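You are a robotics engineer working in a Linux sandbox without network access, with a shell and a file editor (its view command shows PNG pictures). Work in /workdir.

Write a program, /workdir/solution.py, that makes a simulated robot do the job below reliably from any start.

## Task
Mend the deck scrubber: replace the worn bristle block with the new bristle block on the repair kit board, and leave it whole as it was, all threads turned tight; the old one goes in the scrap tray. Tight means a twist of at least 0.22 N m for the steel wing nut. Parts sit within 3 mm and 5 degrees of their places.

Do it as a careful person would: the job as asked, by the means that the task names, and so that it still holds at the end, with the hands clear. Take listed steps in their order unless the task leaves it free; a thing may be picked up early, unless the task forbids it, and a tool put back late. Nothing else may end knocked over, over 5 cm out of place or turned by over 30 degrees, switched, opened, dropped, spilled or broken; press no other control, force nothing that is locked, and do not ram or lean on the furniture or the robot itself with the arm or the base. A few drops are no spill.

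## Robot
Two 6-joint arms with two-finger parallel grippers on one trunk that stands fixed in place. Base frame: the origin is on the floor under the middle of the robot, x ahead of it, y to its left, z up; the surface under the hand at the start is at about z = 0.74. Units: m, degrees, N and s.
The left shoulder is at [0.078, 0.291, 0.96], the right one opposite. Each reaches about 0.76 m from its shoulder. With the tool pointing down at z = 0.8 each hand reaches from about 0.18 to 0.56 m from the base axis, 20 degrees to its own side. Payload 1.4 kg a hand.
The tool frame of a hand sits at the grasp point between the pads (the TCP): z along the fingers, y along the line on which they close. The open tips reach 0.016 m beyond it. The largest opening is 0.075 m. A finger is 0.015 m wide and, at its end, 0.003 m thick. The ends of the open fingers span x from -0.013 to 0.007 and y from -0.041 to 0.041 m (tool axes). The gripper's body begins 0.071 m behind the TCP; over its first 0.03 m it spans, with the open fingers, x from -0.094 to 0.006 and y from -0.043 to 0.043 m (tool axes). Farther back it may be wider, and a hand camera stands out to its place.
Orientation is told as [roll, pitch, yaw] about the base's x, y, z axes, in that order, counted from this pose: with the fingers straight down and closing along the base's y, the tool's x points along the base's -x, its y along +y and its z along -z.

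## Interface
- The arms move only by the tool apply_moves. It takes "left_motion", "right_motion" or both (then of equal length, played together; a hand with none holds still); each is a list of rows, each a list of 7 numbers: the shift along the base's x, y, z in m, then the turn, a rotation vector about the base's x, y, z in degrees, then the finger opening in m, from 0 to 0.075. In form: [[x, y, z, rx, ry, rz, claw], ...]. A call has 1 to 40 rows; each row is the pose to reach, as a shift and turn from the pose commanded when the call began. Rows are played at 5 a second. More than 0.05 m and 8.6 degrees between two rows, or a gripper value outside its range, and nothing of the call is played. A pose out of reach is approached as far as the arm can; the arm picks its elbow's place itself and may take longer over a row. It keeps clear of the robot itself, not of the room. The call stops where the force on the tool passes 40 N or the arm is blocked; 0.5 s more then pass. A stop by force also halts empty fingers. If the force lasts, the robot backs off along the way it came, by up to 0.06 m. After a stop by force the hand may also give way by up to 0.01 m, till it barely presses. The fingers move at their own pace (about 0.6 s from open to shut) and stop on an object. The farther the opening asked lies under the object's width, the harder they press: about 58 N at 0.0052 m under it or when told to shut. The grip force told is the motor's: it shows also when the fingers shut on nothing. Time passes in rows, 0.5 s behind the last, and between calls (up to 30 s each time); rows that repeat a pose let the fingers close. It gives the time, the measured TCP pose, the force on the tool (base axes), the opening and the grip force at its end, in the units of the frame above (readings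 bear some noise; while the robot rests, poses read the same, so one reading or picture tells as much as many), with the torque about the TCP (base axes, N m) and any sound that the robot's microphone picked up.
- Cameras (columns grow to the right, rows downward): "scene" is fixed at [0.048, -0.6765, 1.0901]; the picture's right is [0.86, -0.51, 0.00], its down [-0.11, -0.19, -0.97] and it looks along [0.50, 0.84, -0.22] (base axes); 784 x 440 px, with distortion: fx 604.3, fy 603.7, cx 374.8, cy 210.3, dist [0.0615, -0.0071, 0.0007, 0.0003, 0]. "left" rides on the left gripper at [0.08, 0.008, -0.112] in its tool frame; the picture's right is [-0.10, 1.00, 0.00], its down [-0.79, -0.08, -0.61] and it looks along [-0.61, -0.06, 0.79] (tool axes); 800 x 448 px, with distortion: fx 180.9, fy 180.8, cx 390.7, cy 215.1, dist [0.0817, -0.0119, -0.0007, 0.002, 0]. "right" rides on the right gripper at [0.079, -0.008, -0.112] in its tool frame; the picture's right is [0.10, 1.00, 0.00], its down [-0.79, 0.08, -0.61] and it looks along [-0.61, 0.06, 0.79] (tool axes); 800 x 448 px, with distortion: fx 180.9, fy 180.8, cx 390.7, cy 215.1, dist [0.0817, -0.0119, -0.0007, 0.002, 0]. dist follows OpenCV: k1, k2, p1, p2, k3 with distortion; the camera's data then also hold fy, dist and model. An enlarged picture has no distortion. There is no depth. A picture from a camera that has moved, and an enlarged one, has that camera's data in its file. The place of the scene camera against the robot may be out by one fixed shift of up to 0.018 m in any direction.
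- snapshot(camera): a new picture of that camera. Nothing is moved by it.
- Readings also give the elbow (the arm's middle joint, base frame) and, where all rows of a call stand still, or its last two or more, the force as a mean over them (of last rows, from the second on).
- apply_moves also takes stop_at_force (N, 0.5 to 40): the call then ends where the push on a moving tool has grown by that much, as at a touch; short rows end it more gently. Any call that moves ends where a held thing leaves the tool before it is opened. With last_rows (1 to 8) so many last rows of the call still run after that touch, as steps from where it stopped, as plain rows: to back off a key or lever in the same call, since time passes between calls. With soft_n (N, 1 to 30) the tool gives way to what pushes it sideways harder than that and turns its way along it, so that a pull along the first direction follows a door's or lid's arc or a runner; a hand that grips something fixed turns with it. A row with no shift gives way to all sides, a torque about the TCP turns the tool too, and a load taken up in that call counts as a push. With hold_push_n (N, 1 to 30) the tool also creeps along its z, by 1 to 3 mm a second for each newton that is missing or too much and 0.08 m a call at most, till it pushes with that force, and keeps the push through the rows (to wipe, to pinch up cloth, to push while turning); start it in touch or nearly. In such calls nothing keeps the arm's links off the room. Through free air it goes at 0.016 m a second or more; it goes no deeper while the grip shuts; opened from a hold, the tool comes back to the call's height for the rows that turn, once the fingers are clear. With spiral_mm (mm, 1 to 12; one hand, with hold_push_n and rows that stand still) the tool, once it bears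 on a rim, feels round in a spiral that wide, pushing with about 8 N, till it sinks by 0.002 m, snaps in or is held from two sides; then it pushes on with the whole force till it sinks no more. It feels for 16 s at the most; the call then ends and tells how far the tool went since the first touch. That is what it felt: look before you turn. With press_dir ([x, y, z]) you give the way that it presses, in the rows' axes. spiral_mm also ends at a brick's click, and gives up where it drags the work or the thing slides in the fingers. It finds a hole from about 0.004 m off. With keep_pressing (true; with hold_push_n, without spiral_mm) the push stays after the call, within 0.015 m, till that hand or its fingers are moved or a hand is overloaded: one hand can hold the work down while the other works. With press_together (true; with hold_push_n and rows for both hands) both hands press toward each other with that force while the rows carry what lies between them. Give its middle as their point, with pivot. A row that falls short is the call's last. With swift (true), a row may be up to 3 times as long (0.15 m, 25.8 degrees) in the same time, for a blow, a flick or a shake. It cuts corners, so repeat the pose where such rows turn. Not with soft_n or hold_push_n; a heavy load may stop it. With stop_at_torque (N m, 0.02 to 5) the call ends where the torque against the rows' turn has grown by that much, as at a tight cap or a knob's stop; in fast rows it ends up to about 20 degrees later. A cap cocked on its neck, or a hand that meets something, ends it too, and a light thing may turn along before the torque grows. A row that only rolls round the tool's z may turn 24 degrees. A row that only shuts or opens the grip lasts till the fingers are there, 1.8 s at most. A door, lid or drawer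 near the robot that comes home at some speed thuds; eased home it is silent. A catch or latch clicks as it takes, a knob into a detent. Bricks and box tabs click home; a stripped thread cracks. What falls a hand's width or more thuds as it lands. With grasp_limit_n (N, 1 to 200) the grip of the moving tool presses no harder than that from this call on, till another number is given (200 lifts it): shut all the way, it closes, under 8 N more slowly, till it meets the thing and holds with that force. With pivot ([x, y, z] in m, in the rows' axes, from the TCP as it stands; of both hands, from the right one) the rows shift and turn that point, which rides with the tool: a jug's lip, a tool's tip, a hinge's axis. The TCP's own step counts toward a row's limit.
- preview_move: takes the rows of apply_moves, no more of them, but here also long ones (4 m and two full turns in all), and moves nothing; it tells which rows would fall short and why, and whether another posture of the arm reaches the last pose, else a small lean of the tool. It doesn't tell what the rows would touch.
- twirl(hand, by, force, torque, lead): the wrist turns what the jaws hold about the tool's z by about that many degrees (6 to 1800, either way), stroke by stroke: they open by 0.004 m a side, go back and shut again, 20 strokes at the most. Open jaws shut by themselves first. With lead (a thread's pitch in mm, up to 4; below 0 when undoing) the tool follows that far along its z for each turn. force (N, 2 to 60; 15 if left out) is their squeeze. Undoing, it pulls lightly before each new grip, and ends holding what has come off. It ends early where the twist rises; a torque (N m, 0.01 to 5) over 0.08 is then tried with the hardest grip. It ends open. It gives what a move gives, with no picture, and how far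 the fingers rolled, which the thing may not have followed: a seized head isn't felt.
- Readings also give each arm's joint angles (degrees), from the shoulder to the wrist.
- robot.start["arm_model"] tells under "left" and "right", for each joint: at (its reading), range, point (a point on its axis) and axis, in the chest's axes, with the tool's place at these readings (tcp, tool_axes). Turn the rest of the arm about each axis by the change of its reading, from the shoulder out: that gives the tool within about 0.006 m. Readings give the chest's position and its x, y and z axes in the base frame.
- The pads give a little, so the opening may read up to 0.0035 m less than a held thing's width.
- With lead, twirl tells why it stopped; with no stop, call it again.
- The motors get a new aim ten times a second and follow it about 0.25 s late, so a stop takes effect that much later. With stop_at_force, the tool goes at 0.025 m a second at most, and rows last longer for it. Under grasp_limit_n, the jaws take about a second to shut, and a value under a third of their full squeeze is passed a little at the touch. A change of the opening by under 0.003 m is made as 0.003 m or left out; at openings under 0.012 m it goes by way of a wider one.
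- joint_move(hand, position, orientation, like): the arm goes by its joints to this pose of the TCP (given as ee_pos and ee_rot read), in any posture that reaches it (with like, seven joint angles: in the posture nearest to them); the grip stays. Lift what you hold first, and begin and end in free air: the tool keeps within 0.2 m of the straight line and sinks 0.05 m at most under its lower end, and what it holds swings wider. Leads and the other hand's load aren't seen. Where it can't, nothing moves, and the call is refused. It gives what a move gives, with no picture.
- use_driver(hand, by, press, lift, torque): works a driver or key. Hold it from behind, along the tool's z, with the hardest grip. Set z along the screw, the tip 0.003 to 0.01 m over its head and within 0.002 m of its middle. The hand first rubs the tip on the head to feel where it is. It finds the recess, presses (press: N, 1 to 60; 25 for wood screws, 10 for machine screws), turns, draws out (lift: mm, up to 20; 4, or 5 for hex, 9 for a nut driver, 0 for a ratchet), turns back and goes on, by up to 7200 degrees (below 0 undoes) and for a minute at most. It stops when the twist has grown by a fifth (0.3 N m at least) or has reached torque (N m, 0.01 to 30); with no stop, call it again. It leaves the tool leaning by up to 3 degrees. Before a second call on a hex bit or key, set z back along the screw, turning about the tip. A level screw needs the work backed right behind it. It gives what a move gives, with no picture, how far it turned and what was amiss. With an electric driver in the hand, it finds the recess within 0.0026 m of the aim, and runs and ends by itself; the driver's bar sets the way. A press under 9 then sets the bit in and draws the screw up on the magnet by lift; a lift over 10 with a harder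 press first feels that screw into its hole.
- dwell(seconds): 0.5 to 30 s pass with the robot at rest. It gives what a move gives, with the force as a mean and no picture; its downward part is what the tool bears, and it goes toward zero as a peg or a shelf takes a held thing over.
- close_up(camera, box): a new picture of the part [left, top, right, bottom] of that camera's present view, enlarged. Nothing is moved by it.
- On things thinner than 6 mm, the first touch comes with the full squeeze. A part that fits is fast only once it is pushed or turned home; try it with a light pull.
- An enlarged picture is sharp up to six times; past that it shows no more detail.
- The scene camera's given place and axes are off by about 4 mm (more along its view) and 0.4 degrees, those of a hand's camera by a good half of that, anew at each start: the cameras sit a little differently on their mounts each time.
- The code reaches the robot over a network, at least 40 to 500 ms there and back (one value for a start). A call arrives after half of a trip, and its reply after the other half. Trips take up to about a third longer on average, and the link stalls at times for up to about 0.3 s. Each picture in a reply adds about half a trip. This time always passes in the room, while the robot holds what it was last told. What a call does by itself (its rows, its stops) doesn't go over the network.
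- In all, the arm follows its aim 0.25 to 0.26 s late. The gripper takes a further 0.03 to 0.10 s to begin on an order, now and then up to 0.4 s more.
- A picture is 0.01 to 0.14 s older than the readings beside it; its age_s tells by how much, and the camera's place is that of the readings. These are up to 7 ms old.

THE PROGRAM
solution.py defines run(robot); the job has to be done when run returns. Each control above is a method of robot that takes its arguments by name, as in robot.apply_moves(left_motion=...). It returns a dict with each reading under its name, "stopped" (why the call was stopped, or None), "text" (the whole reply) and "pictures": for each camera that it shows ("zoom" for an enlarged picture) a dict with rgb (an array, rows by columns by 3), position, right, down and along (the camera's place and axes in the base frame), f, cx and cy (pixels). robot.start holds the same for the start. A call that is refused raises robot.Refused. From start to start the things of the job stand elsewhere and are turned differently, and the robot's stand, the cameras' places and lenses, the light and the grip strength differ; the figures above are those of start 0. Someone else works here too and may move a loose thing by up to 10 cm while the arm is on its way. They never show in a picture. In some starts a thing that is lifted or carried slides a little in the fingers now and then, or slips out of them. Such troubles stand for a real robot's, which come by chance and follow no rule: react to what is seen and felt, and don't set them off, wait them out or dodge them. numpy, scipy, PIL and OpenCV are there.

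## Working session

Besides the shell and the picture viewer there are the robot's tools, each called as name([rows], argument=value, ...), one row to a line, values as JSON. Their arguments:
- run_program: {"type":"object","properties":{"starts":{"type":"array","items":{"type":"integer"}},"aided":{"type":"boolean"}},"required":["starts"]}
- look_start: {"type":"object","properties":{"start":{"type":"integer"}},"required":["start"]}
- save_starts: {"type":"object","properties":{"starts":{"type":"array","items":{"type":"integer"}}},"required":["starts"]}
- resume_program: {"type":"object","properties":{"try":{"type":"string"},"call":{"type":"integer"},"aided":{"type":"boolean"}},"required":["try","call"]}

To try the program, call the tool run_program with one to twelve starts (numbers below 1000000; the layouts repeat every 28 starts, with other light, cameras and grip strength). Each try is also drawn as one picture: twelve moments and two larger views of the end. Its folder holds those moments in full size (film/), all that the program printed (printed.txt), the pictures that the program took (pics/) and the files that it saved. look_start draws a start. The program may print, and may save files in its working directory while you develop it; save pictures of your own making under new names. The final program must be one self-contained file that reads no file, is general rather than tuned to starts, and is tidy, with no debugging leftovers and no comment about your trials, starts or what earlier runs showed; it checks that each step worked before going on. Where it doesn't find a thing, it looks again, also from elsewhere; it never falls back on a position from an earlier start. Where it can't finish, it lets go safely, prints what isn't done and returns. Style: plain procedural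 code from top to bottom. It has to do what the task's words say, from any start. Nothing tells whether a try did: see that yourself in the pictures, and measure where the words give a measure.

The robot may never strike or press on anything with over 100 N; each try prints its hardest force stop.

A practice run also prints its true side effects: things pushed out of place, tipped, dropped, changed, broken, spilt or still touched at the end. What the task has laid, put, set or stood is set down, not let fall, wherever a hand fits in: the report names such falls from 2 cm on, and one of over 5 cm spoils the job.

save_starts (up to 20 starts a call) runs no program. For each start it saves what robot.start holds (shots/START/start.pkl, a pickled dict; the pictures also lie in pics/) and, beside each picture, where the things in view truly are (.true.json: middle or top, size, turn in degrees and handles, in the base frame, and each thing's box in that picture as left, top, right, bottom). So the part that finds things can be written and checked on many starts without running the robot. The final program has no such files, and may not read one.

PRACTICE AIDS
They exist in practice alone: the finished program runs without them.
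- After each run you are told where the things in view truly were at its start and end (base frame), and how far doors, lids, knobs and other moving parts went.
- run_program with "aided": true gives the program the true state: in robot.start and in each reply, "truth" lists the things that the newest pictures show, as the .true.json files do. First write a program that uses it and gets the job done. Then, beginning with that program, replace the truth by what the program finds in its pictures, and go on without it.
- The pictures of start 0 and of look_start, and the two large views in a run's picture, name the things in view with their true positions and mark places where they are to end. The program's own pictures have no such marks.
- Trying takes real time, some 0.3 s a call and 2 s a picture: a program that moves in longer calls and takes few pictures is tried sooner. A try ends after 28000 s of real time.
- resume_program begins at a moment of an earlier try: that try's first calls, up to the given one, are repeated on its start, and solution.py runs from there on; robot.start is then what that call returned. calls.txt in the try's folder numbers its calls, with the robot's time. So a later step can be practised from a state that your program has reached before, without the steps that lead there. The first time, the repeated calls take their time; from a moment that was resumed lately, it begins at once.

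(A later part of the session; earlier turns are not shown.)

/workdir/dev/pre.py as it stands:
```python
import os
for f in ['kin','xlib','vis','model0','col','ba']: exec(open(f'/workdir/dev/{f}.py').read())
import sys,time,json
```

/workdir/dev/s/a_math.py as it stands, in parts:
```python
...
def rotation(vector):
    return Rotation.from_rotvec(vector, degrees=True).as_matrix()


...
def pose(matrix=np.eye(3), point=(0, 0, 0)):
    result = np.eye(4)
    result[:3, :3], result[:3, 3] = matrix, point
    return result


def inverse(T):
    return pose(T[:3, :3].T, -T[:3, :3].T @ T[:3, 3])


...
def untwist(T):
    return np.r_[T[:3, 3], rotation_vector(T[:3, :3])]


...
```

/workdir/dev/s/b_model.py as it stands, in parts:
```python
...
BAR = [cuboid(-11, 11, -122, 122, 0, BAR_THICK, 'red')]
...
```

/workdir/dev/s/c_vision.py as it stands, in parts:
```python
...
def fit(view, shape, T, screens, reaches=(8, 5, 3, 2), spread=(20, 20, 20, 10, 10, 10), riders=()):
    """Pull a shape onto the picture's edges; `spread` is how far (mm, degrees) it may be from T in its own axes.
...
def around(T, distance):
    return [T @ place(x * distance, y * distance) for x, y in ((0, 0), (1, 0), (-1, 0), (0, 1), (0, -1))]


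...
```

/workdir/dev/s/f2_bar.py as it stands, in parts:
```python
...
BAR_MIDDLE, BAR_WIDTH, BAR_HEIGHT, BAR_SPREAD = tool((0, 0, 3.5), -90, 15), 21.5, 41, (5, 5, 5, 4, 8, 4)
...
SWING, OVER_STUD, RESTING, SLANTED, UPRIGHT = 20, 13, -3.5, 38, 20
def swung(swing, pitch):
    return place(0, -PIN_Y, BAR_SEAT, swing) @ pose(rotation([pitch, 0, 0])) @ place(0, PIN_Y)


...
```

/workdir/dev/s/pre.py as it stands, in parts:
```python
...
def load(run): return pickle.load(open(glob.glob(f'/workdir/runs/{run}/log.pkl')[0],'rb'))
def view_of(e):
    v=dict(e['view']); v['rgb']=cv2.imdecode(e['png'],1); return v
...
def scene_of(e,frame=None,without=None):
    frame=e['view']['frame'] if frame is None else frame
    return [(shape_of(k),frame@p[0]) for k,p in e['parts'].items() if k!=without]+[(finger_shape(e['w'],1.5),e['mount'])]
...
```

```bash
cd /workdir/dev/s; cat n.sh; grep -E "stroke|TROUBLE|BLOCKED" /workdir/runs/041_start44/notes.txt | cut -c1-420 | head -24; echo; grep -E "stroke|TROUBLE|BLOCKED" /workdir/runs/039_start12/notes.txt | cut -c1-420 | head -16
```

```text
#!/bin/bash
# n.sh run [from-regex] [width]
sed -n "/${2:-.}/,\$p" /workdir/runs/$1/notes.txt | grep -v '^      #\|^look\|^see wing\|descend\|^stroke wing\|^see \|merit' | cut -c1-${3:-190}
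stroke STALL wing_grip from -89.52 turned 0.48 level [ 0.15  0.02 28.48] t 46.8 -44:-44/0.19/3.2 -42:-43/0.35/3.2 -39:-41/0.47/3.2 -37:-39/0.57/3.6 -34:-37/0.63/3.6 -32:-35/0.67/4.0 -29:-33/0.63/4.4
stroke hub_grip from -46.88 turned 43.12 level [-0.6  -0.17 28.51] t 72.1 -23:-23/0.29/15.6 -21:-23/0.43/15.6 -18:-21/0.81/15.6 -16:-19/1.08/15.8 -13:-15/0.39/15.8 18:18/0.07/15.6
stroke STALL wing_grip from -4.36 turned 85.64 level [-0.67 -0.2  28.74] t 92.9 40:40/0.19/2.8 42:41/0.32/2.8 45:42/0.44/3.0 47:44/0.61/3.2 50:47/0.68/3.4 52:49/0.65/3.8 55:51/0.65/4.2
stroke hub_grip from 36.48 turned 126.48 level [-0.57  0.01 28.77] t 109.5 63:60/0.52/15.6
stroke STALL wing_grip from 35.82 turned 125.82 level [ 0.03  0.1  28.93] t 129.0 40:40/0.14/3.0 43:41/0.35/3.2 45:43/0.51/3.2 48:45/0.62/3.6 50:47/0.63/3.6 53:50/0.75/4.0 55:52/0.69/4.6
stroke hub_grip from 36.2 turned 126.2 level [-0.34  0.48 28.97] t 148.2 59:59/0.35/15.6 62:60/0.32/15.6 63:61/0.60/15.6
stroke STALL wing_grip from 35.25 turned 125.25 level [ 0.47  0.52 28.8 ] t 167.5 40:40/0.18/3.0 42:41/0.34/3.2 45:42/0.56/3.2 47:44/0.59/3.4 50:46/0.65/3.6 52:49/0.67/4.0 55:51/0.67/4.4
stroke hub_grip from 36.81 turned 126.81 level [-0.43  0.3  29.03] t 184.4 63:61/0.38/15.6
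TROUBLE the wing nut does not come loose 187.6
stroke STALL wing_grip from 37.56 turned 127.56 level [ 0.42  0.25 29.02] t 213.5 40:40/0.14/3.0 42:41/0.37/3.2 45:43/0.50/3.2 47:45/0.59/3.6 50:47/0.63/3.6 52:50/0.59/4.0 55:52/0.71/4.4
stroke hub_grip from 36.89 turned 126.89 level [-0.75 -0.09 29.25] t 232.9 59:59/0.29/15.6 61:60/0.31/15.6 63:61/0.72/15.6
stroke STALL wing_grip from 35.89 turned 125.89 level [ 0.18  0.16 29.12] t 251.3 40:40/0.16/3.0 42:41/0.40/3.2 45:43/0.52/3.2 47:44/0.54/3.4 50:47/0.58/3.6 52:49/0.62/4.0
stroke hub_grip from 36.67 turned 126.67 level [-0.13  0.59 29.02] t 270.7 59:59/0.25/15.6 61:60/0.55/15.6 63:60/0.59/15.6
stroke STALL wing_grip from 35.66 turned 125.66 level [ 0.24  0.37 28.95] t 289.2 39:39/0.18/3.0 42:41/0.37/3.2 44:43/0.47/3.2 47:45/0.60/3.6 49:46/0.58/3.6 52:49/0.64/4.0
TROUBLE the wing nut does not come loose 292.7
stroke hub_grip from 36.02 turned 126.02 level [ 0.05  0.29 28.91] t 316.2 59:59/0.29/15.6 62:60/0.37/15.6 63:61/0.68/15.6
stroke STALL wing_grip from 36.24 turned 126.24 level [ 0.4   0.42 28.82] t 335.7 39:39/0.17/2.8 42:41/0.38/2.8 44:42/0.54/2.8 47:44/0.69/3.2 49:46/0.58/3.4 52:49/0.67/3.8 54:51/0.68/4.2
stroke hub_grip from 36.99 turned 126.99 level [-0.31  0.34 29.02] t 355.0 59:59/0.24/15.6 62:60/0.43/15.6 63:61/0.61/15.6
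stroke STALL wing_grip from 35.78 turned 125.78 level [ 0.32  0.37 28.93] t 374.5 40:40/0.15/3.0 42:41/0.37/3.2 45:43/0.47/3.2 47:45/0.58/3.6 50:47/0.63/3.6 52:50/0.59/4.0 55:52/0.60/4.4
stroke hub_grip from 36.84 turned 126.84 level [ 0.07  0.7  29.1 ] t 394.3 59:59/0.20/15.6 61:60/0.50/15.6 63:61/0.69/15.6
TROUBLE the wing nut does not come loose 397.3
stroke STALL wing_grip from 36.27 turned 126.27 level [ 0.23 -0.03 29.13] t 422.4 39:39/0.18/3.0 42:41/0.36/3.0 44:42/0.51/3.2 47:44/0.55/3.4 49:46/0.64/3.6 52:49/0.70/4.0
stroke hub_grip from 36.33 turned 126.33 level [-0.31  0.44 29.12] t 439.2 63:60/0.43/15.6
stroke STALL wing_grip from 35.7 turned 125.7 level [ 0.7   0.69 28.81] t 458.6 39:39/0.09/2.8 42:40/0.34/2.8 44:42/0.50/3.0 47:44/0.59/3.2 49:46/0.63/3.4 52:49/0.66/3.8 54:51/0.68/4.2

stroke STALL wing_grip from -89.62 turned 0.38 level [ 0.13 -0.32 28.45] t 42.6 -44:-44/0.19/3.0 -42:-43/0.38/3.2 -39:-41/0.42/3.2 -37:-39/0.53/3.5 -34:-37/0.66/3.7 -32:-35/0.62/4.3
stroke hub_grip from -47.05 turned 42.95 level [-0.44 -0.33 28.47] t 63.2 -24:-24/0.22/15.8 -21:-23/0.47/15.8 -19:-21/0.81/15.8 -16:-20/1.03/16.0 -14:-15/0.35/15.8 18:18/0.13/15.8
stroke STALL wing_grip from -5.18 turned 84.82 level [-0.16 -0.24 28.45] t 79.1 41:41/0.15/3.0 44:42/0.38/3.2 46:44/0.51/3.5 49:46/0.56/3.5 51:48/0.54/3.7 54:51/0.60/4.3
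stroke hub_grip from 37.73 turned 127.73 level [-0.91  0.06 28.49] t 93.9 69:67/0.16/15.5
stroke wing_grip from 47.4 turned 137.4 level [-0.72  0.11 28.45] t 106.6 82:81/0.10/2.7
stroke STALL wing_grip from -98.76 turned 171.24 level [-0.61  0.25 28.76] t 127.2 -44:-44/0.19/2.7 -41:-42/0.38/3.0 -39:-41/0.48/3.0 -36:-39/0.60/3.2 -34:-36/0.59/3.5 -31:-34/0.63/4.0
stroke hub_grip from -46.54 turned 223.46 level [-0.55 -0.32 28.68] t 147.5 -23:-23/0.24/15.8 -20:-22/0.44/15.8 -18:-19/0.19/15.8 -15:-16/0.15/15.8 18:18/0.06/15.8
stroke wing_grip from -3.36 turned 266.64 level [-0.48 -0.27 28.66] t 160.8 82:81/0.12/2.7
stroke wing_grip from -98.48 turned 351.52 level [-0.4  -0.29 29.04] t 183.4 -43:-43/0.19/3.0 -40:-41/0.30/3.0 -38:-37/0.07/3.0 -35:-35/0.08/3.0 82:82/0.11/3.0
stroke wing_grip from -98.19 turned 531.81 level [-0.48 -0.4  29.67] t 203.3 82:81/0.06/3.0
stroke wing_grip from -98.59 turned 711.41 level [-0.4  -0.09 30.52] t 224.2 82:81/0.09/2.7
stroke wing_grip from -99.62 turned 890.38 level [-0.38 -0.44 31.14] t 244.3 82:81/0.05/2.7
stroke wing_grip from -98.83 turned 1071.17 level [-0.34 -0.05 31.96] t 265.9 82:81/0.08/2.7
stroke wing_grip from -99.49 turned 1250.51 level [-0.23  0.2  32.81] t 286.0 82:81/0.07/3.0
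stroke wing_grip from -99.46 turned 1430.54 level [-0.38 -0.03 33.4 ] t 306.4 82:81/0.11/2.7
stroke wing_grip from -98.98 turned 1611.02 level [-0.46 -0.13 33.99] t 326.8 82:81/0.11/2.7
```

```bash
cd /workdir/dev/s; ./n.sh 041_start41 "===== put_bar_back" 260 | head -90
```

```text
===== put_bar_back 743.8
   held clamp bar [-0.49  0.02  0.05 -0.11  0.72 -0.07] all [-0.49  0.02  0.05 -0.11  0.72 -0.07] w 21.8 at [-80.23  -1.4   -0.91] 0.86
   held clamp bar [0.03 0.2  0.18 0.02 0.1  0.01] all [-0.46  0.22  0.23 -0.08  0.82 -0.06] w 21.8 at [-80.81  -2.06  37.2 ] 0.88
   held clamp bar [-0.05  0.   -0.06  0.01  0.26 -0.  ] all [-0.51  0.22  0.16 -0.07  1.07 -0.07] w 21.8 at [-80.78  -1.07  39.13] 0.85
   held clamp bar [ 0.25 -0.01  0.02 -0.03 -1.69  0.01] all [-0.26  0.21  0.18 -0.1  -0.61 -0.05] w 21.8 at [-68.42  -2.03  40.9 ] 0.8
INJECTED DROP clamp bar [-68.42  -2.03  40.9    0.35  -1.62   6.41]
TROUBLE the clamp bar slipped out of the fingers 777.5
CHECKPOINT trouble469 call 469 t 777.5
   held clamp bar [ 0.64 -1.55 -0.95 -0.46 -1.88  0.05] all [ 0.64 -1.55 -0.95 -0.46 -1.88  0.05] w 21.8 at [-68.02  -1.68   5.6 ] 0.81
   held clamp bar [-0.06  0.41 -0.2  -0.09  0.25  0.18] all [ 0.59 -1.14 -1.16 -0.55 -1.63  0.22] w 21.4 at [-69.81  -1.61  36.37] 0.76
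   held clamp bar [-0.   -0.09 -0.02  0.04 -0.   -0.  ] all [ 0.59 -1.23 -1.18 -0.51 -1.63  0.22] w 21.4 at [-69.09  -2.17  38.92] 0.76
   held clamp bar [ 0.   -0.36  0.08  0.1  -0.03 -0.04] all [ 0.59 -1.59 -1.09 -0.41 -1.66  0.19] w 21.4 at [-39.56  -7.81  41.43] 0.8
   held clamp bar [ 0.01 -0.05 -0.03  0.    0.01  0.04] all [ 0.6  -1.64 -1.13 -0.41 -1.65  0.23] w 21.4 at [-37.67  -6.51  37.09] 0.83
   hole [ 1.43  0.47 -1.55]
   held clamp bar [-0.01  0.14 -0.02  0.03 -0.   -0.  ] all [ 0.6  -1.5  -1.15 -0.38 -1.65  0.23] w 21.4 at [-38.19  -6.45  36.98] 0.86
   hole [ 0.89  0.53 -1.54]
   held clamp bar [ 0.   -0.18 -0.05 -0.13 -0.07  0.01] all [ 0.6  -1.69 -1.19 -0.51 -1.73  0.23] w 21.4 at [-38.76  -6.44  21.38] 0.87
MISSED t 841.6 tip [-81.28 107.34  16.84] yaw -69.8 lag [0.25 0.16 0.78] F [0.  0.  0.2] w 0.0 0.5  
MISSED t 852.3 tip [-81.74 108.35  15.75] yaw -69.38 lag [-0.02 -0.42  1.14] F [0.29 0.9  0.5 ] w 0.0 0.0  
MISSED t 863.1 tip [-81.5  106.86  16.61] yaw -69.56 lag [0.08 0.15 0.46] F [ 0.5 -0.3 -0.8] w 0.0 44.9  
TROUBLE the fingers do not get hold of the clamp bar 865.9
CHECKPOINT trouble533 call 533 t 865.9
MISSED t 881.9 tip [-81.17 105.82  17.16] yaw -69.7 lag [-0.32  0.55  0.86] F [0.4 0.3 0.2] w 0.6 0.1  
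MISSED t 893.1 tip [-80.44 107.08  16.49] yaw -69.28 lag [-0.74  0.51  0.73] F [-0.7  0.4  0.4] w 0.0 45.1  
MISSED t 903.8 tip [-81.28 106.48  15.69] yaw -69.6 lag [0.01 0.58 1.31] F [-2.71  1.59  0.9 ] w 0.0 0.1  
TROUBLE the fingers do not get hold of the clamp bar 906.6
CHECKPOINT trouble560 call 560 t 906.6
MISSED t 922.6 tip [-80.86 106.07  18.2 ] yaw -69.84 lag [-0.19  0.87  0.65] F [ 2.2   0.32 -0.6 ] w 0.3 0.0  
MISSED t 933.6 tip [-81.9  107.2   17.34] yaw -69.27 lag [0.42 0.49 1.05] F [-0.1  0.2 -0.2] w 0.0 45.3  
MISSED t 944.4 tip [-81.68 106.8   17.79] yaw -69.36 lag [ 0.47 -0.07  0.87] F [0.29 1.2  1.8 ] w 0.3 0.0  
TROUBLE the fingers do not get hold of the clamp bar 947.2
CHECKPOINT trouble587 call 587 t 947.2
MISSED t 963.1 tip [-81.63 106.66  17.9 ] yaw -69.85 lag [-0.15  0.03  0.46] F [ 0.61 -0.59 -0.6 ] w 0.0 45.6  
MISSED t 973.7 tip [-80.84 106.62  17.68] yaw -69.6 lag [-0.33  0.72  1.02] F [ 0.31 -0.9   0.6 ] w 0.6 0.1  
MISSED t 984.5 tip [-81.13 106.65  18.25] yaw -69.72 lag [-0.28 -0.11  0.8 ] F [-0.8  -0.21 -0.2 ] w 0.0 45.1  
TROUBLE the fingers do not get hold of the clamp bar 987.3
CHECKPOINT trouble614 call 614 t 987.3
MISSED t 1003.4 tip [-81.95 105.9   16.61] yaw -69.67 lag [-0.05 -0.27  0.93] F [-0.01  0.5   0.4 ] w 0.0 0.1  
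MISSED t 1014.0 tip [-80.47 106.48  17.99] yaw -69.63 lag [-0.66  0.49  0.71] F [-0.99 -0.52  0.3 ] w 0.6 0.0  
MISSED t 1025.2 tip [-80.64 106.88  18.11] yaw -69.43 lag [-0.3  -0.25  1.04] F [ 0.21 -0.4   0.2 ] w 0.0 45.7  
TROUBLE the fingers do not get hold of the clamp bar 1028.3
CHECKPOINT trouble641 call 641 t 1028.3
MISSED t 1044.2 tip [-80.28 104.55  16.51] yaw -69.63 lag [-0.35  1.18  1.17] F [-0.82  0.99  1.  ] w 0.0 0.1  
MISSED t 1054.8 tip [-82.2  106.98  16.5 ] yaw -69.54 lag [ 0.71 -0.06  1.89] F [-1.22  1.28 -1.5 ] w 0.0 45.5  
MISSED t 1065.5 tip [-80.5  106.38  16.1 ] yaw -69.47 lag [-0.35 -0.1   1.64] F [ 0.61 -0.79 -0.4 ] w 0.0 45.5  
TROUBLE the fingers do not get hold of the clamp bar 1068.3
CHECKPOINT trouble668 call 668 t 1068.3
GIVEN UP the fingers do not get hold of the clamp bar
```

```bash
cd /workdir/dev/s; sed -n '/hole \[ 0.89/,/trouble560/p' /workdir/runs/041_start41/notes.txt | cut -c1-220; echo; sed -n '/===== put_bar_back/,/===== put_nut/p' /workdir/runs/041_start28/notes.txt | grep -E "see clamp|MISSED|bar end|TROUBLE|hole|held" | cut -c1-200 | tail -22; cat ov.py pre.py
```

```text
   hole [ 0.89  0.53 -1.54]
look left [-0.34 -0.74  0.53  0.2   0.28 -0.04] [0.57 0.58 0.57] 573
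      #179 c502 t820
see clamp bar [-38.76  -6.44  21.38   0.29  -0.06  20.35] 0.87
      #180 c503 t820
   held clamp bar [ 0.   -0.18 -0.05 -0.13 -0.07  0.01] all [ 0.6  -1.69 -1.19 -0.51 -1.73  0.23] w 21.4 at [-38.76  -6.44  21.38] 0.87
look left [ 1.27  1.75  0.71 -0.68  0.27 -0.22] [0.62 0.61 0.6 ] 528
      #181 c508 t827
see clamp bar [-41.07  -2.19  18.87  -2.74  -0.59  20.41] 0.84
      #182 c508 t827
look left [-1.04  0.43  0.05 -0.19 -0.65 -0.27] [0.71 0.34 0.34] 463
      #183 c512 t833
look left [ 0.44  0.56  0.14 -0.08 -0.26  0.17] [0.71 0.34 0.3 ] 445
      #184 c514 t835
   descend [-0.71 -0.68 -0.26]
MISSED t 841.6 tip [-81.28 107.34  16.84] yaw -69.8 lag [0.25 0.16 0.78] F [0.  0.  0.2] w 0.0 0.5  
look left [-0.15  0.25 -0.62 -0.12 -0.04  0.05] [0.72 0.33 0.33] 447
      #185 c521 t845
   descend [-0.07 -0.42  0.58]
MISSED t 852.3 tip [-81.74 108.35  15.75] yaw -69.38 lag [-0.02 -0.42  1.14] F [0.29 0.9  0.5 ] w 0.0 0.0  
look left [-0.49 -0.85 -0.06  0.06 -0.03 -0.12] [0.71 0.33 0.32] 443
      #186 c528 t856
   descend [ 0.06  0.47 -0.42]
MISSED t 863.1 tip [-81.5  106.86  16.61] yaw -69.56 lag [0.08 0.15 0.46] F [ 0.5 -0.3 -0.8] w 0.0 44.9  
TROUBLE the fingers do not get hold of the clamp bar 865.9
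CHECKPOINT trouble533 call 533 t 865.9
look left [-1.22 -1.59  0.76  0.09  0.09 -0.09] [0.6  0.59 0.6 ] 509
      #187 c536 t869
see clamp bar [-41.18  -2.37  18.61  -2.1   -2.5   20.46] 0.84
      #188 c536 t869
look left [ 0.87  1.65 -0.02 -0.09 -0.14  0.02] [0.73 0.38 0.35] 471
      #189 c539 t873
look left [ 0.25  0.93 -0.53  0.16 -0.02  0.33] [0.71 0.7  0.38] 453
      #190 c541 t875
   descend [-0.73  0.98 -0.27]
MISSED t 881.9 tip [-81.17 105.82  17.16] yaw -69.7 lag [-0.32  0.55  0.86] F [0.4 0.3 0.2] w 0.6 0.1  
look left [ 0.05 -0.97  0.06 -0.1   0.01 -0.24] [0.7 0.3 0.3] 450
      #191 c548 t886
   descend [-0.57 -0.29  0.55]
MISSED t 893.1 tip [-80.44 107.08  16.49] yaw -69.28 lag [-0.74  0.51  0.73] F [-0.7  0.4  0.4] w 0.0 45.1  
look left [-0.15 -0.33 -0.21  0.   -0.01 -0.03] [0.71 0.35 0.31] 448
      #192 c555 t897
   descend [-0.13 -0.29  0.83]
MISSED t 903.8 tip [-81.28 106.48  15.69] yaw -69.6 lag [0.01 0.58 1.31] F [-2.71  1.59  0.9 ] w 0.0 0.1  
TROUBLE the fingers do not get hold of the clamp bar 906.6
CHECKPOINT trouble560 call 560 t 906.6

   held clamp bar [-0.28  2.36  1.48  0.39  0.8  -0.18] all [-0.28  2.36  1.48  0.39  0.8  -0.18] w 21.6 at [-78.03   0.09   0.79] 0.88
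see clamp bar [-79.01  -1.52  35.59  -0.2    0.08   0.01] 0.87
   held clamp bar [ 0.02 -1.19 -0.97 -0.37 -0.71  0.14] all [-0.28  1.17  0.5   0.02  0.09 -0.04] w 21.6 at [-79.01  -1.52  35.59] 0.87
see clamp bar [-79.48   0.25  39.63   0.16   0.4    0.03] 0.87
   held clamp bar [-0.08 -0.06 -0.04  0.04  0.52 -0.  ] all [-0.36  1.12  0.46  0.06  0.61 -0.05] w 21.6 at [-79.48   0.25  39.63] 0.87
see clamp bar [-67.99  -1.99  41.78  -0.06  -0.36   6.5 ] 0.83
   held clamp bar [-0.   -0.25 -0.27 -0.03 -0.2   0.02] all [-0.36  0.87  0.2   0.03  0.41 -0.03] w 21.6 at [-67.99  -1.99  41.78] 0.83
see clamp bar [-38.35  -7.63  42.15   0.08  -0.62  19.53] 0.82
   held clamp bar [ 0.06  0.07  0.1   0.09 -0.32 -0.04] all [-0.31  0.93  0.29  0.12  0.09 -0.06] w 21.6 at [-38.35  -7.63  42.15] 0.82
see clamp bar [-39.6   -6.48  35.75   0.12  -0.37  20.02] 0.81
   held clamp bar [ 0.13  0.94  0.75  0.2  -0.03 -0.03] all [-0.18  1.87  1.04  0.32  0.05 -0.1 ] w 21.6 at [-39.6   -6.48  35.75] 0.81
   hole [-0.92  0.35 -2.35]
see clamp bar [-38.14  -6.3   23.15   0.03   0.17  20.23] 0.82
   held clamp bar [ 0.09  0.73  0.62  0.16  0.1  -0.01] all [-0.08  2.59  1.67  0.48  0.15 -0.1 ] w 21.6 at [-38.14  -6.3   23.15] 0.82
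see clamp bar [-40.54  -2.48  17.83  -1.92  -2.55  20.25] 0.84
MISSED t 756.4 tip [-80.99 106.55  15.66] yaw -69.9 lag [1.35 0.85 0.1 ] F [ 0.09 -0.6  -0.1 ] w 0.0 17.7  
MISSED t 766.8 tip [-80.32 107.3   15.73] yaw -69.81 lag [1.37 0.75 0.54] F [-1.    0.21  0.5 ] w 0.0 0.0  
MISSED t 777.3 tip [-80.72 106.92  16.12] yaw -69.73 lag [1.18 0.62 0.76] F [-0.4 -0.3 -0.2] w 0.0 28.4  
TROUBLE the fingers do not get hold of the clamp bar 779.9
see clamp bar [-41.19  -8.36  11.77  -2.1   -9.18  22.02] 0.85
bar end [-41.19  -8.36  11.77  -2.1   -9.18  22.02] t 794.1 tip [-85.33  99.62   5.41] yaw -68.32 lag [ 1.62  0.71 -0.18] F [ 0.   0.4 -0.3] w 21.9 17.1  
see clamp bar [ 0.32  1.19 19.7   0.44  1.38  0.13] 0.91
exec(open('/workdir/dev/s/pre.py').read())
log=load(sys.argv[1]); idx=[int(i) for i in sys.argv[2:]]
sheet([label(draw(view_of(log[i]),scene_of(log[i])),f"{i} {log[i]['hand']} {log[i]['tag']} t={log[i]['t']} {log[i]['score']:.2f}") for i in idx],min(2,len(idx)))
import glob, sys, time, json
for f in ['a_math.py','b_model.py','c_vision.py','d_arm.py','e_find.py']+sorted(glob.glob('/workdir/dev/s/f[0-9]_*.py'))+['x_dbg.py']:
    exec(open(f if f[0]=='/' else '/workdir/dev/s/'+f).read())
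def load(run): return pickle.load(open(glob.glob(f'/workdir/runs/{run}/log.pkl')[0],'rb'))
def view_of(e):
    v=dict(e['view']); v['rgb']=cv2.imdecode(e['png'],1); return v
def shape_of(k): return {'holder':HOLDER,'board':BOARD,'clamp bar':BAR,'wing nut':NUT,'worn block':WORN_BLOCK,'scrap tray':TRAY}.get(k,NEW_BLOCK)
def scene_of(e,frame=None,without=None):
    frame=e['view']['frame'] if frame is None else frame
    return [(shape_of(k),frame@p[0]) for k,p in e['parts'].items() if k!=without]+[(finger_shape(e['w'],1.5),e['mount'])]
def draw(view, scene, scale=1):
    im = cv2.resize(view['rgb'][..., ::-1], None, fx=scale, fy=scale, interpolation=cv2.INTER_CUBIC)
    for i, (shape, T) in enumerate(scene):
        if shape is TRAY: shape=[solid(b.points) for b in shape]
        if not any(b.edges for b in shape): continue
        P, _ = outline(view, shape, T, scene[:i] + scene[i + 1:], gap=3)
        col = [(0, 255, 0), (255, 255, 0), (255, 0, 255), (0, 255, 255)][i % 4]
        for u, v in (project(view, carry(T, P)) + 0.5) * scale - 0.5:
            im[int(round(v)):int(round(v)) + scale, int(round(u)):int(round(u)) + scale] = col
    return im
def sheet(ims,cols,out='/tmp/m.png',width=None):
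    ims=list(ims); width=width or ims[0].shape[1]; h=int(ims[0].shape[0]*width/ims[0].shape[1])
    ims=[cv2.resize(i,(width,h),interpolation=cv2.INTER_AREA) for i in ims]
    while len(ims)%cols: ims.append(np.zeros_like(ims[0]))
    cv2.imwrite(out,np.vstack([np.hstack(ims[i:i+cols]) for i in range(0,len(ims),cols)]))
def label(im,t):
    im=np.ascontiguousarray(im); cv2.putText(im,str(t),(3,16),0,0.55,(0,0,0),3); cv2.putText(im,str(t),(3,16),0,0.55,(0,255,255),1); return im
```

```bash
cd /workdir/runs; for r in 039_start{21,3,17,39,12,33,45} 041_start{37,32,48,28,29,35,52}; do echo $r; sed -n '/===== put_bar_back/,/===== put_nut/p' $r/notes.txt | grep -E "^see clamp|^bar end" | grep -B1 "^bar end" | cut -c1-200; done
```

```text
039_start21
see clamp bar [-37.59  -9.29   9.25  -1.84 -13.82  20.73] 0.86
bar end [-37.59  -9.29   9.25  -1.84 -13.82  20.73] t 654.8 tip [-77.12  99.07   1.97] yaw -69.7 lag [ 1.23 -0.3  -1.56] F [-2.49  1.71  3.3 ] w 23.4 22.6  
039_start3
see clamp bar [-36.37  -8.33  10.3   -1.54 -13.76  19.92] 0.86
bar end [-36.37  -8.33  10.3   -1.54 -13.76  19.92] t 698.9 tip [-76.65 101.05   2.66] yaw -70.69 lag [1.56 0.85 0.6 ] F [-0.63  0.23 -0.5 ] w 23.4 18.1  
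039_start17
see clamp bar [-37.02  -7.79  10.18  -1.02 -14.98  20.2 ] 0.81
bar end [-37.02  -7.79  10.18  -1.02 -14.98  20.2 ] t 625.6 tip [-77.38 102.21   3.11] yaw -70.22 lag [ 1.2  -1.32  1.69] F [-0.71 -0.14  0.9 ] w 23.4 20.5  
--
see clamp bar [ 0.25  2.4  21.69  1.01  3.08 -0.44] 0.84
bar end [ 0.25  2.4  21.69  1.01  3.08 -0.44] t 662.1 tip [  0.4  117.83  27.  ] yaw -90.68 lag [ 1.51 -0.87  2.08] F [-0.72  0.69  3.4 ] w 21.8 21.4  
039_start39
see clamp bar [-36.81  -8.74   9.96  -1.87 -13.71  20.27] 0.87
bar end [-36.81  -8.74   9.96  -1.87 -13.71  20.27] t 624.1 tip [-77.57  99.38   1.89] yaw -70.33 lag [-3.18  1.46  0.04] F [ 0.03 -1.35  2.3 ] w 23.4 16.9  
039_start12
see clamp bar [-37.24  -8.82   8.95  -2.03 -14.33  20.46] 0.87
bar end [-37.24  -8.82   8.95  -2.03 -14.33  20.46] t 689.5 tip [-75.56 101.95   1.81] yaw -70.04 lag [-0.8  -2.01 -0.92] F [-3.38  1.07  4.  ] w 23.2 18.7  
039_start33
see clamp bar [-37.05  -8.57  10.39  -1.5  -14.26  20.38] 0.86
bar end [-37.05  -8.57  10.39  -1.5  -14.26  20.38] t 647.6 tip [-77.3  100.19   3.22] yaw -70.46 lag [ 1.   -8.92  1.3 ] F [-0.14  0.14  1.3 ] w 23.4 20.5  
039_start45
see clamp bar [-36.44  -8.     9.85  -1.62 -14.81  19.94] 0.86
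bar end [-36.44  -8.     9.85  -1.62 -14.81  19.94] t 675.1 tip [-75.04 100.96   2.31] yaw -70.23 lag [-1.65 -1.04  1.56] F [-0.64  1.06  0.3 ] w 23.2 20.8  
041_start37
see clamp bar [-37.8   -7.36  11.97  -2.01  -9.45  20.2 ] 0.81
bar end [-37.8   -7.36  11.97  -2.01  -9.45  20.2 ] t 848.4 tip [-78.34 102.56   5.95] yaw -69.97 lag [ 0.04 -0.63  1.61] F [-0.01 -0.28  0.6 ] w 21.8 19.7  
041_start32
see clamp bar [-37.52  -7.73  11.12  -2.15  -9.9   20.13] 0.8
bar end [-37.52  -7.73  11.12  -2.15  -9.9   20.13] t 753.3 tip [-77.64 101.95   5.07] yaw -70.14 lag [-1.04 -0.72  0.06] F [0.83 3.74 1.1 ] w 23.1 18.8  
041_start48
see clamp bar [-37.51  -8.51  10.49  -1.64 -14.38  20.5 ] 0.85
bar end [-37.51  -8.51  10.49  -1.64 -14.38  20.5 ] t 707.0 tip [-77.5  101.27   2.7 ] yaw -70.2 lag [-0.08 -3.48  0.45] F [1.16 1.96 0.1 ] w 23.4 18.4  
--
see clamp bar [-36.38  -7.64   9.98  -1.24 -14.71  19.92] 0.9
bar end [-36.38  -7.64   9.98  -1.24 -14.71  19.92] t 729.2 tip [-75.79 101.43   3.78] yaw -70.34 lag [ 0.46  0.62 -1.34] F [ 0.23  1.62 -0.2 ] w 23.4 18.0  
041_start28
see clamp bar [-41.19  -8.36  11.77  -2.1   -9.18  22.02] 0.85
bar end [-41.19  -8.36  11.77  -2.1   -9.18  22.02] t 794.1 tip [-85.33  99.62   5.41] yaw -68.32 lag [ 1.62  0.71 -0.18] F [ 0.   0.4 -0.3] w 21.9 17.1  
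041_start29
see clamp bar [-37.44  -8.72   9.09  -1.93 -14.54  20.51] 0.87
bar end [-37.44  -8.72   9.09  -1.93 -14.54  20.51] t 846.9 tip [-76.37  99.77   1.56] yaw -70.01 lag [-1.5  -0.18 -1.24] F [-1.57  1.04  3.9 ] w 23.3 21.7  
041_start35
see clamp bar [-36.9   -8.67   9.63  -1.52 -13.86  20.23] 0.86
bar end [-36.9   -8.67   9.63  -1.52 -13.86  20.23] t 740.7 tip [-77.25 101.1    2.94] yaw -70.04 lag [-1.1  -2.31  0.18] F [-0.9  -0.09  2.4 ] w 23.0 17.5  
041_start52
see clamp bar [-37.91  -9.     9.43  -1.91 -14.04  20.81] 0.87
bar end [-37.91  -9.     9.43  -1.91 -14.04  20.81] t 732.8 tip [-76.68  99.54   1.74] yaw -69.44 lag [-3.46  1.36 -0.61] F [-0.73  1.51  7.3 ] w 23.3 18.6  
```

```bash
cd /workdir/dev/s; python3 ov.py 041_start41 182 188 184 186
```

```text
(no output)
```

View /tmp/m.png

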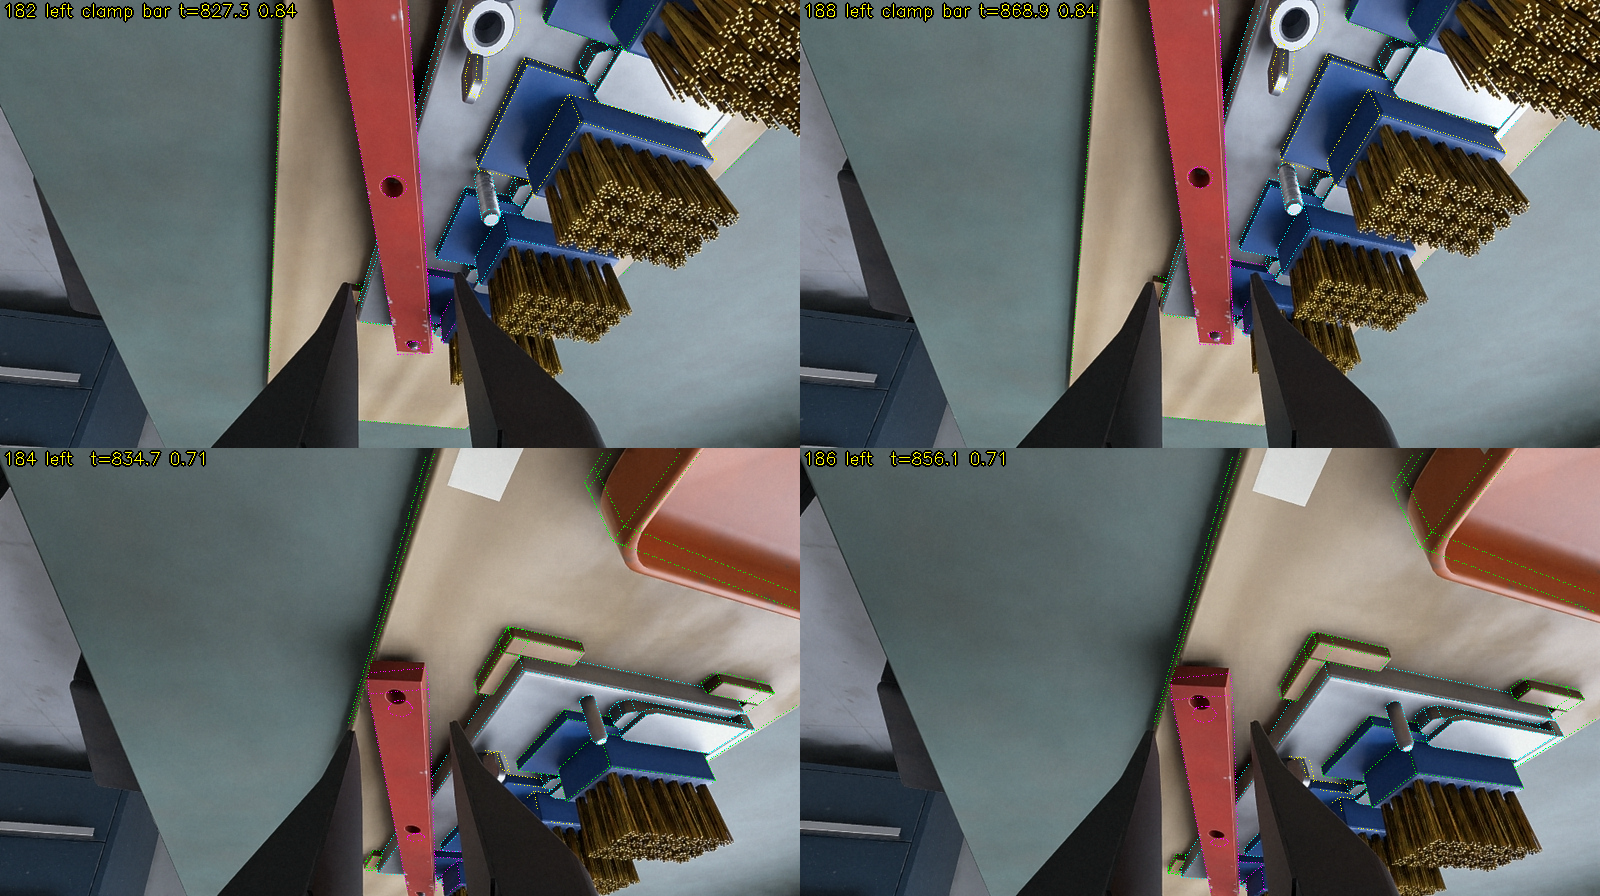

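```bash
cd /workdir/dev/s; cat > /tmp/t.py <<'E'
exec(open('/workdir/dev/s/pre.py').read())
log=load('041_start41')
G=swung(SWING, RESTING) @ pose(rotation([0, -9, 0]))
print(untwist(G))
for i in (182,188,183,184,186):
    e=log[i]; v=view_of(e); sc=scene_of(e,without='clamp bar')
    print(i)
    for base in (G, log[182]['parts']['clamp bar'][0]):
      for g in around(base,5):
        T,s,n=fit(v,BAR,v['frame']@g,sc,(14,8,5,3,2),BAR_SPREAD)
        print('  ',untwist(inverse(v['frame'])@T),round(s,2),n)
E
python3 /tmp/t.py
```

```text
[-38.58  -7.01  10.6   -1.89  -9.52  20.23]
182
   [-38.6   -8.37  11.54  -2.29  -9.5   20.75] 0.82 206
   [-41.06  -2.2   18.73  -2.41  -0.58  20.39] 0.84 208
   [-38.6   -8.36  11.58  -2.33  -9.43  20.76] 0.83 206
   [-42.47   1.63  19.02  -3.54  -0.65  20.46] 0.82 208
   [-38.61  -8.34  11.49  -2.33  -9.54  20.76] 0.8 205
   [-41.14  -1.99  18.96  -2.48  -0.49  20.39] 0.83 208
   [-41.16  -1.94  19.01  -2.6   -0.51  20.4 ] 0.83 207
   [-41.17  -1.9   19.13  -2.91  -0.52  20.41] 0.83 208
   [-41.16  -1.93  19.18  -2.88  -0.5   20.41] 0.84 208
   [-41.12  -2.04  19.05  -2.8   -0.53  20.41] 0.84 208
188
   [-38.68  -7.96  11.55  -2.18 -10.35  20.75] 0.78 200
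   [-41.11  -2.53  18.62  -2.36  -2.61  20.47] 0.83 202
   [-37.75  -9.7    8.85  -2.13 -14.78  20.97] 0.84 190
   [-37.82  -9.45   8.89  -2.11 -14.9   20.98] 0.86 189
   [-37.73  -9.74   8.8   -2.09 -14.8   20.97] 0.85 191
   [-41.27  -2.16  18.78  -2.21  -2.43  20.46] 0.82 202
   [-40.19  -5.11  18.58  -1.39  -2.28  20.42] 0.79 201
   [-41.26  -2.19  18.79  -2.26  -2.45  20.47] 0.82 202
   [-41.3   -2.08  18.81  -2.1   -2.39  20.46] 0.82 202
   [-41.22  -2.28  18.81  -2.33  -2.46  20.47] 0.82 203
183
   [-41.76  -1.3   16.58  -2.43  -3.41  20.38] 0.74 180
   [-41.73  -1.37  16.52  -2.39  -3.44  20.39] 0.73 180
   [-38.21  -9.05  10.21  -2.17 -14.75  20.85] 0.8 174
   [-41.74  -1.37  16.72  -2.51  -3.42  20.39] 0.76 178
   [-41.65  -1.58  16.41  -2.45  -3.48  20.38] 0.73 180
   [-41.9   -0.95  16.97  -2.37  -3.17  20.39] 0.76 180
   [-41.92  -0.91  17.15  -2.54  -3.07  20.39] 0.77 181
   [-41.9   -0.98  17.12  -2.5   -3.13  20.39] 0.74 180
   [-41.95  -0.84  17.28  -2.41  -3.14  20.39] 0.74 180
   [-41.83  -1.15  16.86  -2.42  -3.22  20.39] 0.74 180
184
   [-41.37  -1.95  15.66  -3.26  -3.02  20.49] 0.75 162
   [-41.47  -1.69  15.34  -2.97  -3.04  20.48] 0.74 163
   [-38.2   -8.92  10.5   -2.09 -14.56  20.92] 0.82 157
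   [-38.26  -8.77  10.68  -2.12 -14.19  20.92] 0.81 159
   [-41.37  -1.96  15.68  -3.32  -3.09  20.5 ] 0.74 162
   [-41.55  -1.52  15.89  -3.29  -2.9   20.49] 0.73 162
   [-41.48  -1.67  15.85  -3.24  -2.89  20.48] 0.77 162
   [-41.54  -1.57  15.77  -3.2   -2.89  20.48] 0.74 162
   [-38.43  -8.39  10.99  -2.19 -13.58  20.9 ] 0.8 160
   [-39.08  -7.97  10.83   0.73  -1.3   20.55] 0.47 121
186
   [-38.24  -8.76  10.46  -1.91 -14.7   20.9 ] 0.83 154
   [-41.49  -1.44  13.87  -2.26  -2.61  20.48] 0.73 160
   [-38.2   -8.88  10.6   -2.04 -14.5   20.91] 0.83 154
   [-41.55  -1.3   14.03  -2.26  -2.61  20.48] 0.71 160
   [-38.17  -8.96  10.47  -2.   -14.69  20.91] 0.82 153
   [-41.64  -1.14  14.6   -2.56  -2.55  20.47] 0.72 160
   [-41.44  -1.54  14.44  -2.32  -2.52  20.49] 0.7 159
   [-41.64  -1.18  14.98  -2.79  -2.55  20.46] 0.72 160
   [-38.37  -8.47  10.75  -1.97 -14.28  20.89] 0.81 155
   [-39.73  -8.34  11.12  -0.17   0.73  20.25] 0.46 120
```

```bash
cd /workdir/runs; grep -h "stroke.*hub_grip from [23]" 03[5-9]_*/notes.txt 041_start{28,29,30,31,32,34,35,37,41,48,52}/notes.txt | sed 's/level.*\] //' | cut -c1-200 | head -70
```

```text
stroke STALL hub_grip from 37.59 turned -2212.29 t 1494.8 13:13/-0.14/15.5 11:13/0.20/15.5 8:12/0.59/15.5 6:10/0.62/15.5 3:7/0.68/15.5 1:4/0.88/15.9 -2:2/0.93/15.9 -4:-0/0.77/15.9 -7:-2/0.84/15.9 -9:-
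stroke hub_grip from 37.74 turned 127.74 t 87.2 69:68/0.10/15.5
stroke hub_grip from 37.92 turned 127.92 t 94.0 69:68/0.11/15.3
stroke STALL hub_grip from 37.88 turned -72.12 t 1074.1 16:16/-0.01/15.8 13:15/0.31/15.8 11:13/0.64/15.8 8:11/0.63/15.8 6:9/0.60/15.8 3:6/0.72/15.8 1:4/0.88/15.8 -2:2/0.88/15.8 -4:-1/0.71/16.0 -7:-3/0
stroke hub_grip from 37.36 turned 127.36 t 87.6 69:67/0.09/15.5
stroke STALL hub_grip from 38.43 turned -71.57 t 984.0 -8:-8/0.19/15.8 -10:-8/0.52/15.8 -13:-9/0.98/16.0 -15:-11/0.98/16.0 -18:-13/1.10/16.0 -20:-15/1.13/16.5 -23:-18/1.05/16.3 -25:-20/1.04/16.8 -27:-
stroke hub_grip from 37.7 turned 127.7 t 87.2 65:65/0.06/15.3 67:66/0.10/15.3 69:67/0.05/15.3
stroke hub_grip from 39.53 turned -70.47 t 1120.5 17:17/-0.09/15.6 14:16/0.45/15.8 12:15/0.76/15.8 9:13/0.61/15.8 7:11/0.82/15.8 4:8/0.69/15.8 2:4/0.23/15.8 -9:-9/0.04/15.8 -12:-10/0.17/15.8 -14:-12/0
stroke hub_grip from 37.5 turned 127.5 t 115.7 69:68/0.21/15.6
stroke STALL hub_grip from 38.42 turned -71.58 t 1072.2 15:15/0.07/15.7 13:15/0.44/15.7 10:13/0.77/15.7 8:11/0.70/15.8 5:9/0.70/15.7 3:6/0.83/15.8 0:4/0.74/15.8 -2:2/0.83/15.8 -5:-1/0.91/15.8 -7:-3/0.
stroke hub_grip from 37.73 turned 127.73 t 93.9 69:67/0.16/15.5
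stroke hub_grip from 36.95 turned 126.95 t 90.9 69:68/0.15/15.7
stroke STALL hub_grip from 37.57 turned -72.43 t 1121.7 29:29/0.06/15.6 26:28/0.26/15.6 24:26/0.30/15.8 21:23/0.35/15.8 19:21/0.22/15.8 14:14/-0.04/15.8 11:13/0.37/15.8 9:12/0.67/15.8 6:10/0.66/15.8 4
stroke hub_grip from 36.7 turned 126.7 t 91.9 69:68/0.07/15.4
stroke hub_grip from 38.27 turned -71.73 t 1002.2 -27:-24/0.22/15.7
stroke hub_grip from 37.79 turned 127.79 t 104.7 66:65/0.08/15.2
stroke STALL hub_grip from 38.74 turned -71.26 t 1257.0 14:14/-0.18/15.5 11:14/0.13/15.5 9:12/0.48/15.5 6:10/0.63/15.5 4:8/0.59/15.5 1:5/0.65/15.5 -1:3/0.68/15.9 -4:1/0.69/15.9 -6:-1/0.76/15.9 -9:-4/0
stroke hub_grip from 37.54 turned 127.54 t 89.2 40:39/0.18/15.5 43:41/0.11/15.5 45:44/0.02/15.5 48:47/0.11/15.5 50:49/0.09/15.5 53:51/0.09/15.5 55:54/0.09/15.5 57:56/0.07/15.5
stroke hub_grip from 37.09 turned 127.09 t 92.8 69:68/0.07/15.6
stroke hub_grip from 37.48 turned 127.48 t 87.8 60:58/0.11/15.5
stroke hub_grip from 36.97 turned 126.97 t 119.0 69:67/0.12/15.5
stroke STALL hub_grip from 37.29 turned -72.71 t 1132.7 15:15/0.05/15.7 12:14/0.24/15.7 10:13/0.63/15.7 7:10/0.57/15.7 5:8/0.89/15.7 2:6/0.80/15.7 -0:3/0.84/15.7 -3:1/0.84/15.7 -5:-2/0.93/15.7 -8:-4/0
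stroke hub_grip from 37.54 turned 127.54 t 93.5 69:67/0.14/15.6
```

```bash
cd /workdir/runs; for d in 03[3-9]_* 04*; do t=$(grep -E "TROUBLE|INJECTED|GIVEN" $d/notes.txt 2>/dev/null | cut -c1-60 | sed 's/TROUBLE the //; s/ [0-9.]*$//; s/\[.*//' | uniq -c | awk '{$1=$1};1' | tr '\n' ';' | cut -c1-330); echo "$d: $t"; done
```

```text
033_start0: 
034_start1: 1 left hand has lost sight of the holder;
034_start10: 1 left hand has lost sight of the holder;
034_start11: 1 wing nut is out of reach;
034_start2: 1 fingers do not get hold of the wing nut;
034_start20: 1 left hand has lost sight of the holder;
034_start3: 1 wing nut is out of reach;
034_start4: 1 wing nut does not come off;
034_start5: 1 wing nut is out of reach;
034_start6: 1 new block slipped out of the fingers;
034_start7: 1 left hand has lost sight of the holder;
034_start8: 
034_start9: 1 wing nut is out of reach;
035_start20: 
036_start1: 1 clamp bar does not go down over the stud;1 clamp bar is not where it was;1 left hand does not get where it has to go;
036_start20: 5 clamp bar is not where it was;1 GIVEN UP the clamp bar is not where it was;
036_start3: 1 new block is not home;1 clamp bar slipped out of the fingers;4 left hand does not get where it has to go;1 GIVEN UP the left hand does not get where it has to go;
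036_start6: 1 GIVEN UP the left camera does not show its fingers;
037_start12: 2 right hand has lost sight of the holder;
037_start14: 5 fingers do not get hold of the clamp bar;1 GIVEN UP the fingers do not get hold of the clamp bar;
037_start15: 1 fingers do not get hold of the clamp bar;
037_start17: 1 clamp bar slipped out of the fingers;2 clamp bar is not where it was;1 left hand has lost sight of the holder;1 clamp bar is not where it was;1 GIVEN UP the clamp bar is not where it was;
037_start19: 5 wing nut does not come loose;1 GIVEN UP the wing nut does not come loose;
037_start20: 4 fingers do not get hold of the clamp bar;
037_start21: 1 new block has slid in the fingers;2 right hand has lost sight of the holder;1 new block is not home;1 right hand has lost sight of the holder;1 GIVEN UP the right hand has lost sight of the holder;
037_start24: 2 right hand does not get where it has to go;1 new block is not home;
037_start3: 5 fingers do not get hold of the clamp bar;1 GIVEN UP the fingers do not get hold of the clamp bar;
037_start4: 1 scrap tray is nowhere to be seen;
037_start5: 
037_start6: 
038_start12: 1 right hand has lost sight of the holder;
038_start17: 1 TROUBLE a block is out of reach;4 left hand has lost sight of the holder;2 fingers do not get hold of the new block;
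038_start19: 
038_start21: 1 wing nut has met something on its way;6 left hand does not get where it has to go;1 GIVEN UP the left hand does not get where it has to go;
038_start23: 
038_start24: 1 left hand has lost sight of the holder;1 TROUBLE a block is out of reach;1 left hand has lost sight of the holder;1 clamp bar is not where it was;
038_start25: 1 new block is not where it was;
038_start26: 
038_start27: 1 clamp bar slipped out of the fingers;
038_start3: 1 right hand has lost sight of the holder;1 TROUBLE a block is out of reach;4 left hand has lost sight of the holder;
038_start37: 1 new block is not home;1 left hand has lost sight of the holder;7 right hand does not get where it has to go;1 GIVEN UP the right hand does not get where it has to go;
038_start39: 2 fingers do not get hold of the new block;1 clamp bar is not where it was;1 left hand has lost sight of the holder;1 clamp bar is not where it was;
039_start12: 
039_start17: 1 new block is not home;2 clamp bar is not in its place;
039_start21: 
039_start3: 1 wing nut is not where it was;
039_start32: 1 GIVEN UP the right hand does not get where it has to go;
039_start33: 
039_start37: 1 GIVEN UP the left hand does not get where it has to go;
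039_start39: 
039_start41: 1 GIVEN UP the right hand does not get where it has to go;
039_start44: 1 GIVEN UP the left hand does not get where it has to go;
039_start45: 1 new block is not home;
039_start48: 1 GIVEN UP the right hand does not get where it has to go;
040_start32: 
041_start28: 1 INJECTED DROP wing nut;1 wing nut slipped out of the fingers;1 fingers do not get hold of the clamp bar;
041_start29: 1 INJECTED DROP worn block;1 worn block slipped out of the fingers;1 worn block is not where it was;1 INJECTED DROP clamp bar;1 clamp bar slipped out of the fingers;
041_start30: 1 INJECTED DROP worn block;1 worn block slipped out of the fingers;6 worn block is nowhere to be seen;1 GIVEN UP the worn block is nowhere to be seen;
041_start31: 1 INJECTED DROP wing nut;1 wing nut slipped out of the fingers;3 wing nut is not where it was;1 fingers do not get hold of the wing nut;2 right hand does not get where it has to go;1 GIVEN UP the right hand does not get where it has to go;
041_start32: 1 INJECTED DROP worn block;1 worn block slipped out of the fingers;2 worn block is not where it was;1 new block is not where it was;1 INJECTED DROP new block;1 wing nut has slid in the fingers;
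041_start34: 1 INJECTED DROP wing nut;1 wing nut slipped out of the fingers;2 wing nut is nowhere to be seen;2 wing nut is not where it was;2 left hand does not get where it has to go;1 GIVEN UP the left hand does not get where it has to go;
041_start35: 1 INJECTED DROP wing nut;1 wing nut slipped out of the fingers;
041_start37: 1 INJECTED DROP wing nut;1 wing nut slipped out of the fingers;
041_start41: 1 INJECTED DROP new block;1 new block slipped out of the fingers;1 INJECTED DROP clamp bar;1 clamp bar slipped out of the fingers;6 fingers do not get hold of the clamp bar;1 GIVEN UP the fingers do not get hold of the clamp bar;
041_start44: 7 wing nut does not come loose;1 GIVEN UP the wing nut does not come loose;
041_start48: 1 new block is not where it was;1 INJECTED DROP new block;1 new block has slid in the fingers;1 clamp bar slipped out of the fingers;
041_start52: 1 INJECTED DROP clamp bar;1 clamp bar slipped out of the fingers;1 INJECTED DROP new block;1 new block does not show in the fingers;1 left hand has lost sight of the holder;
```

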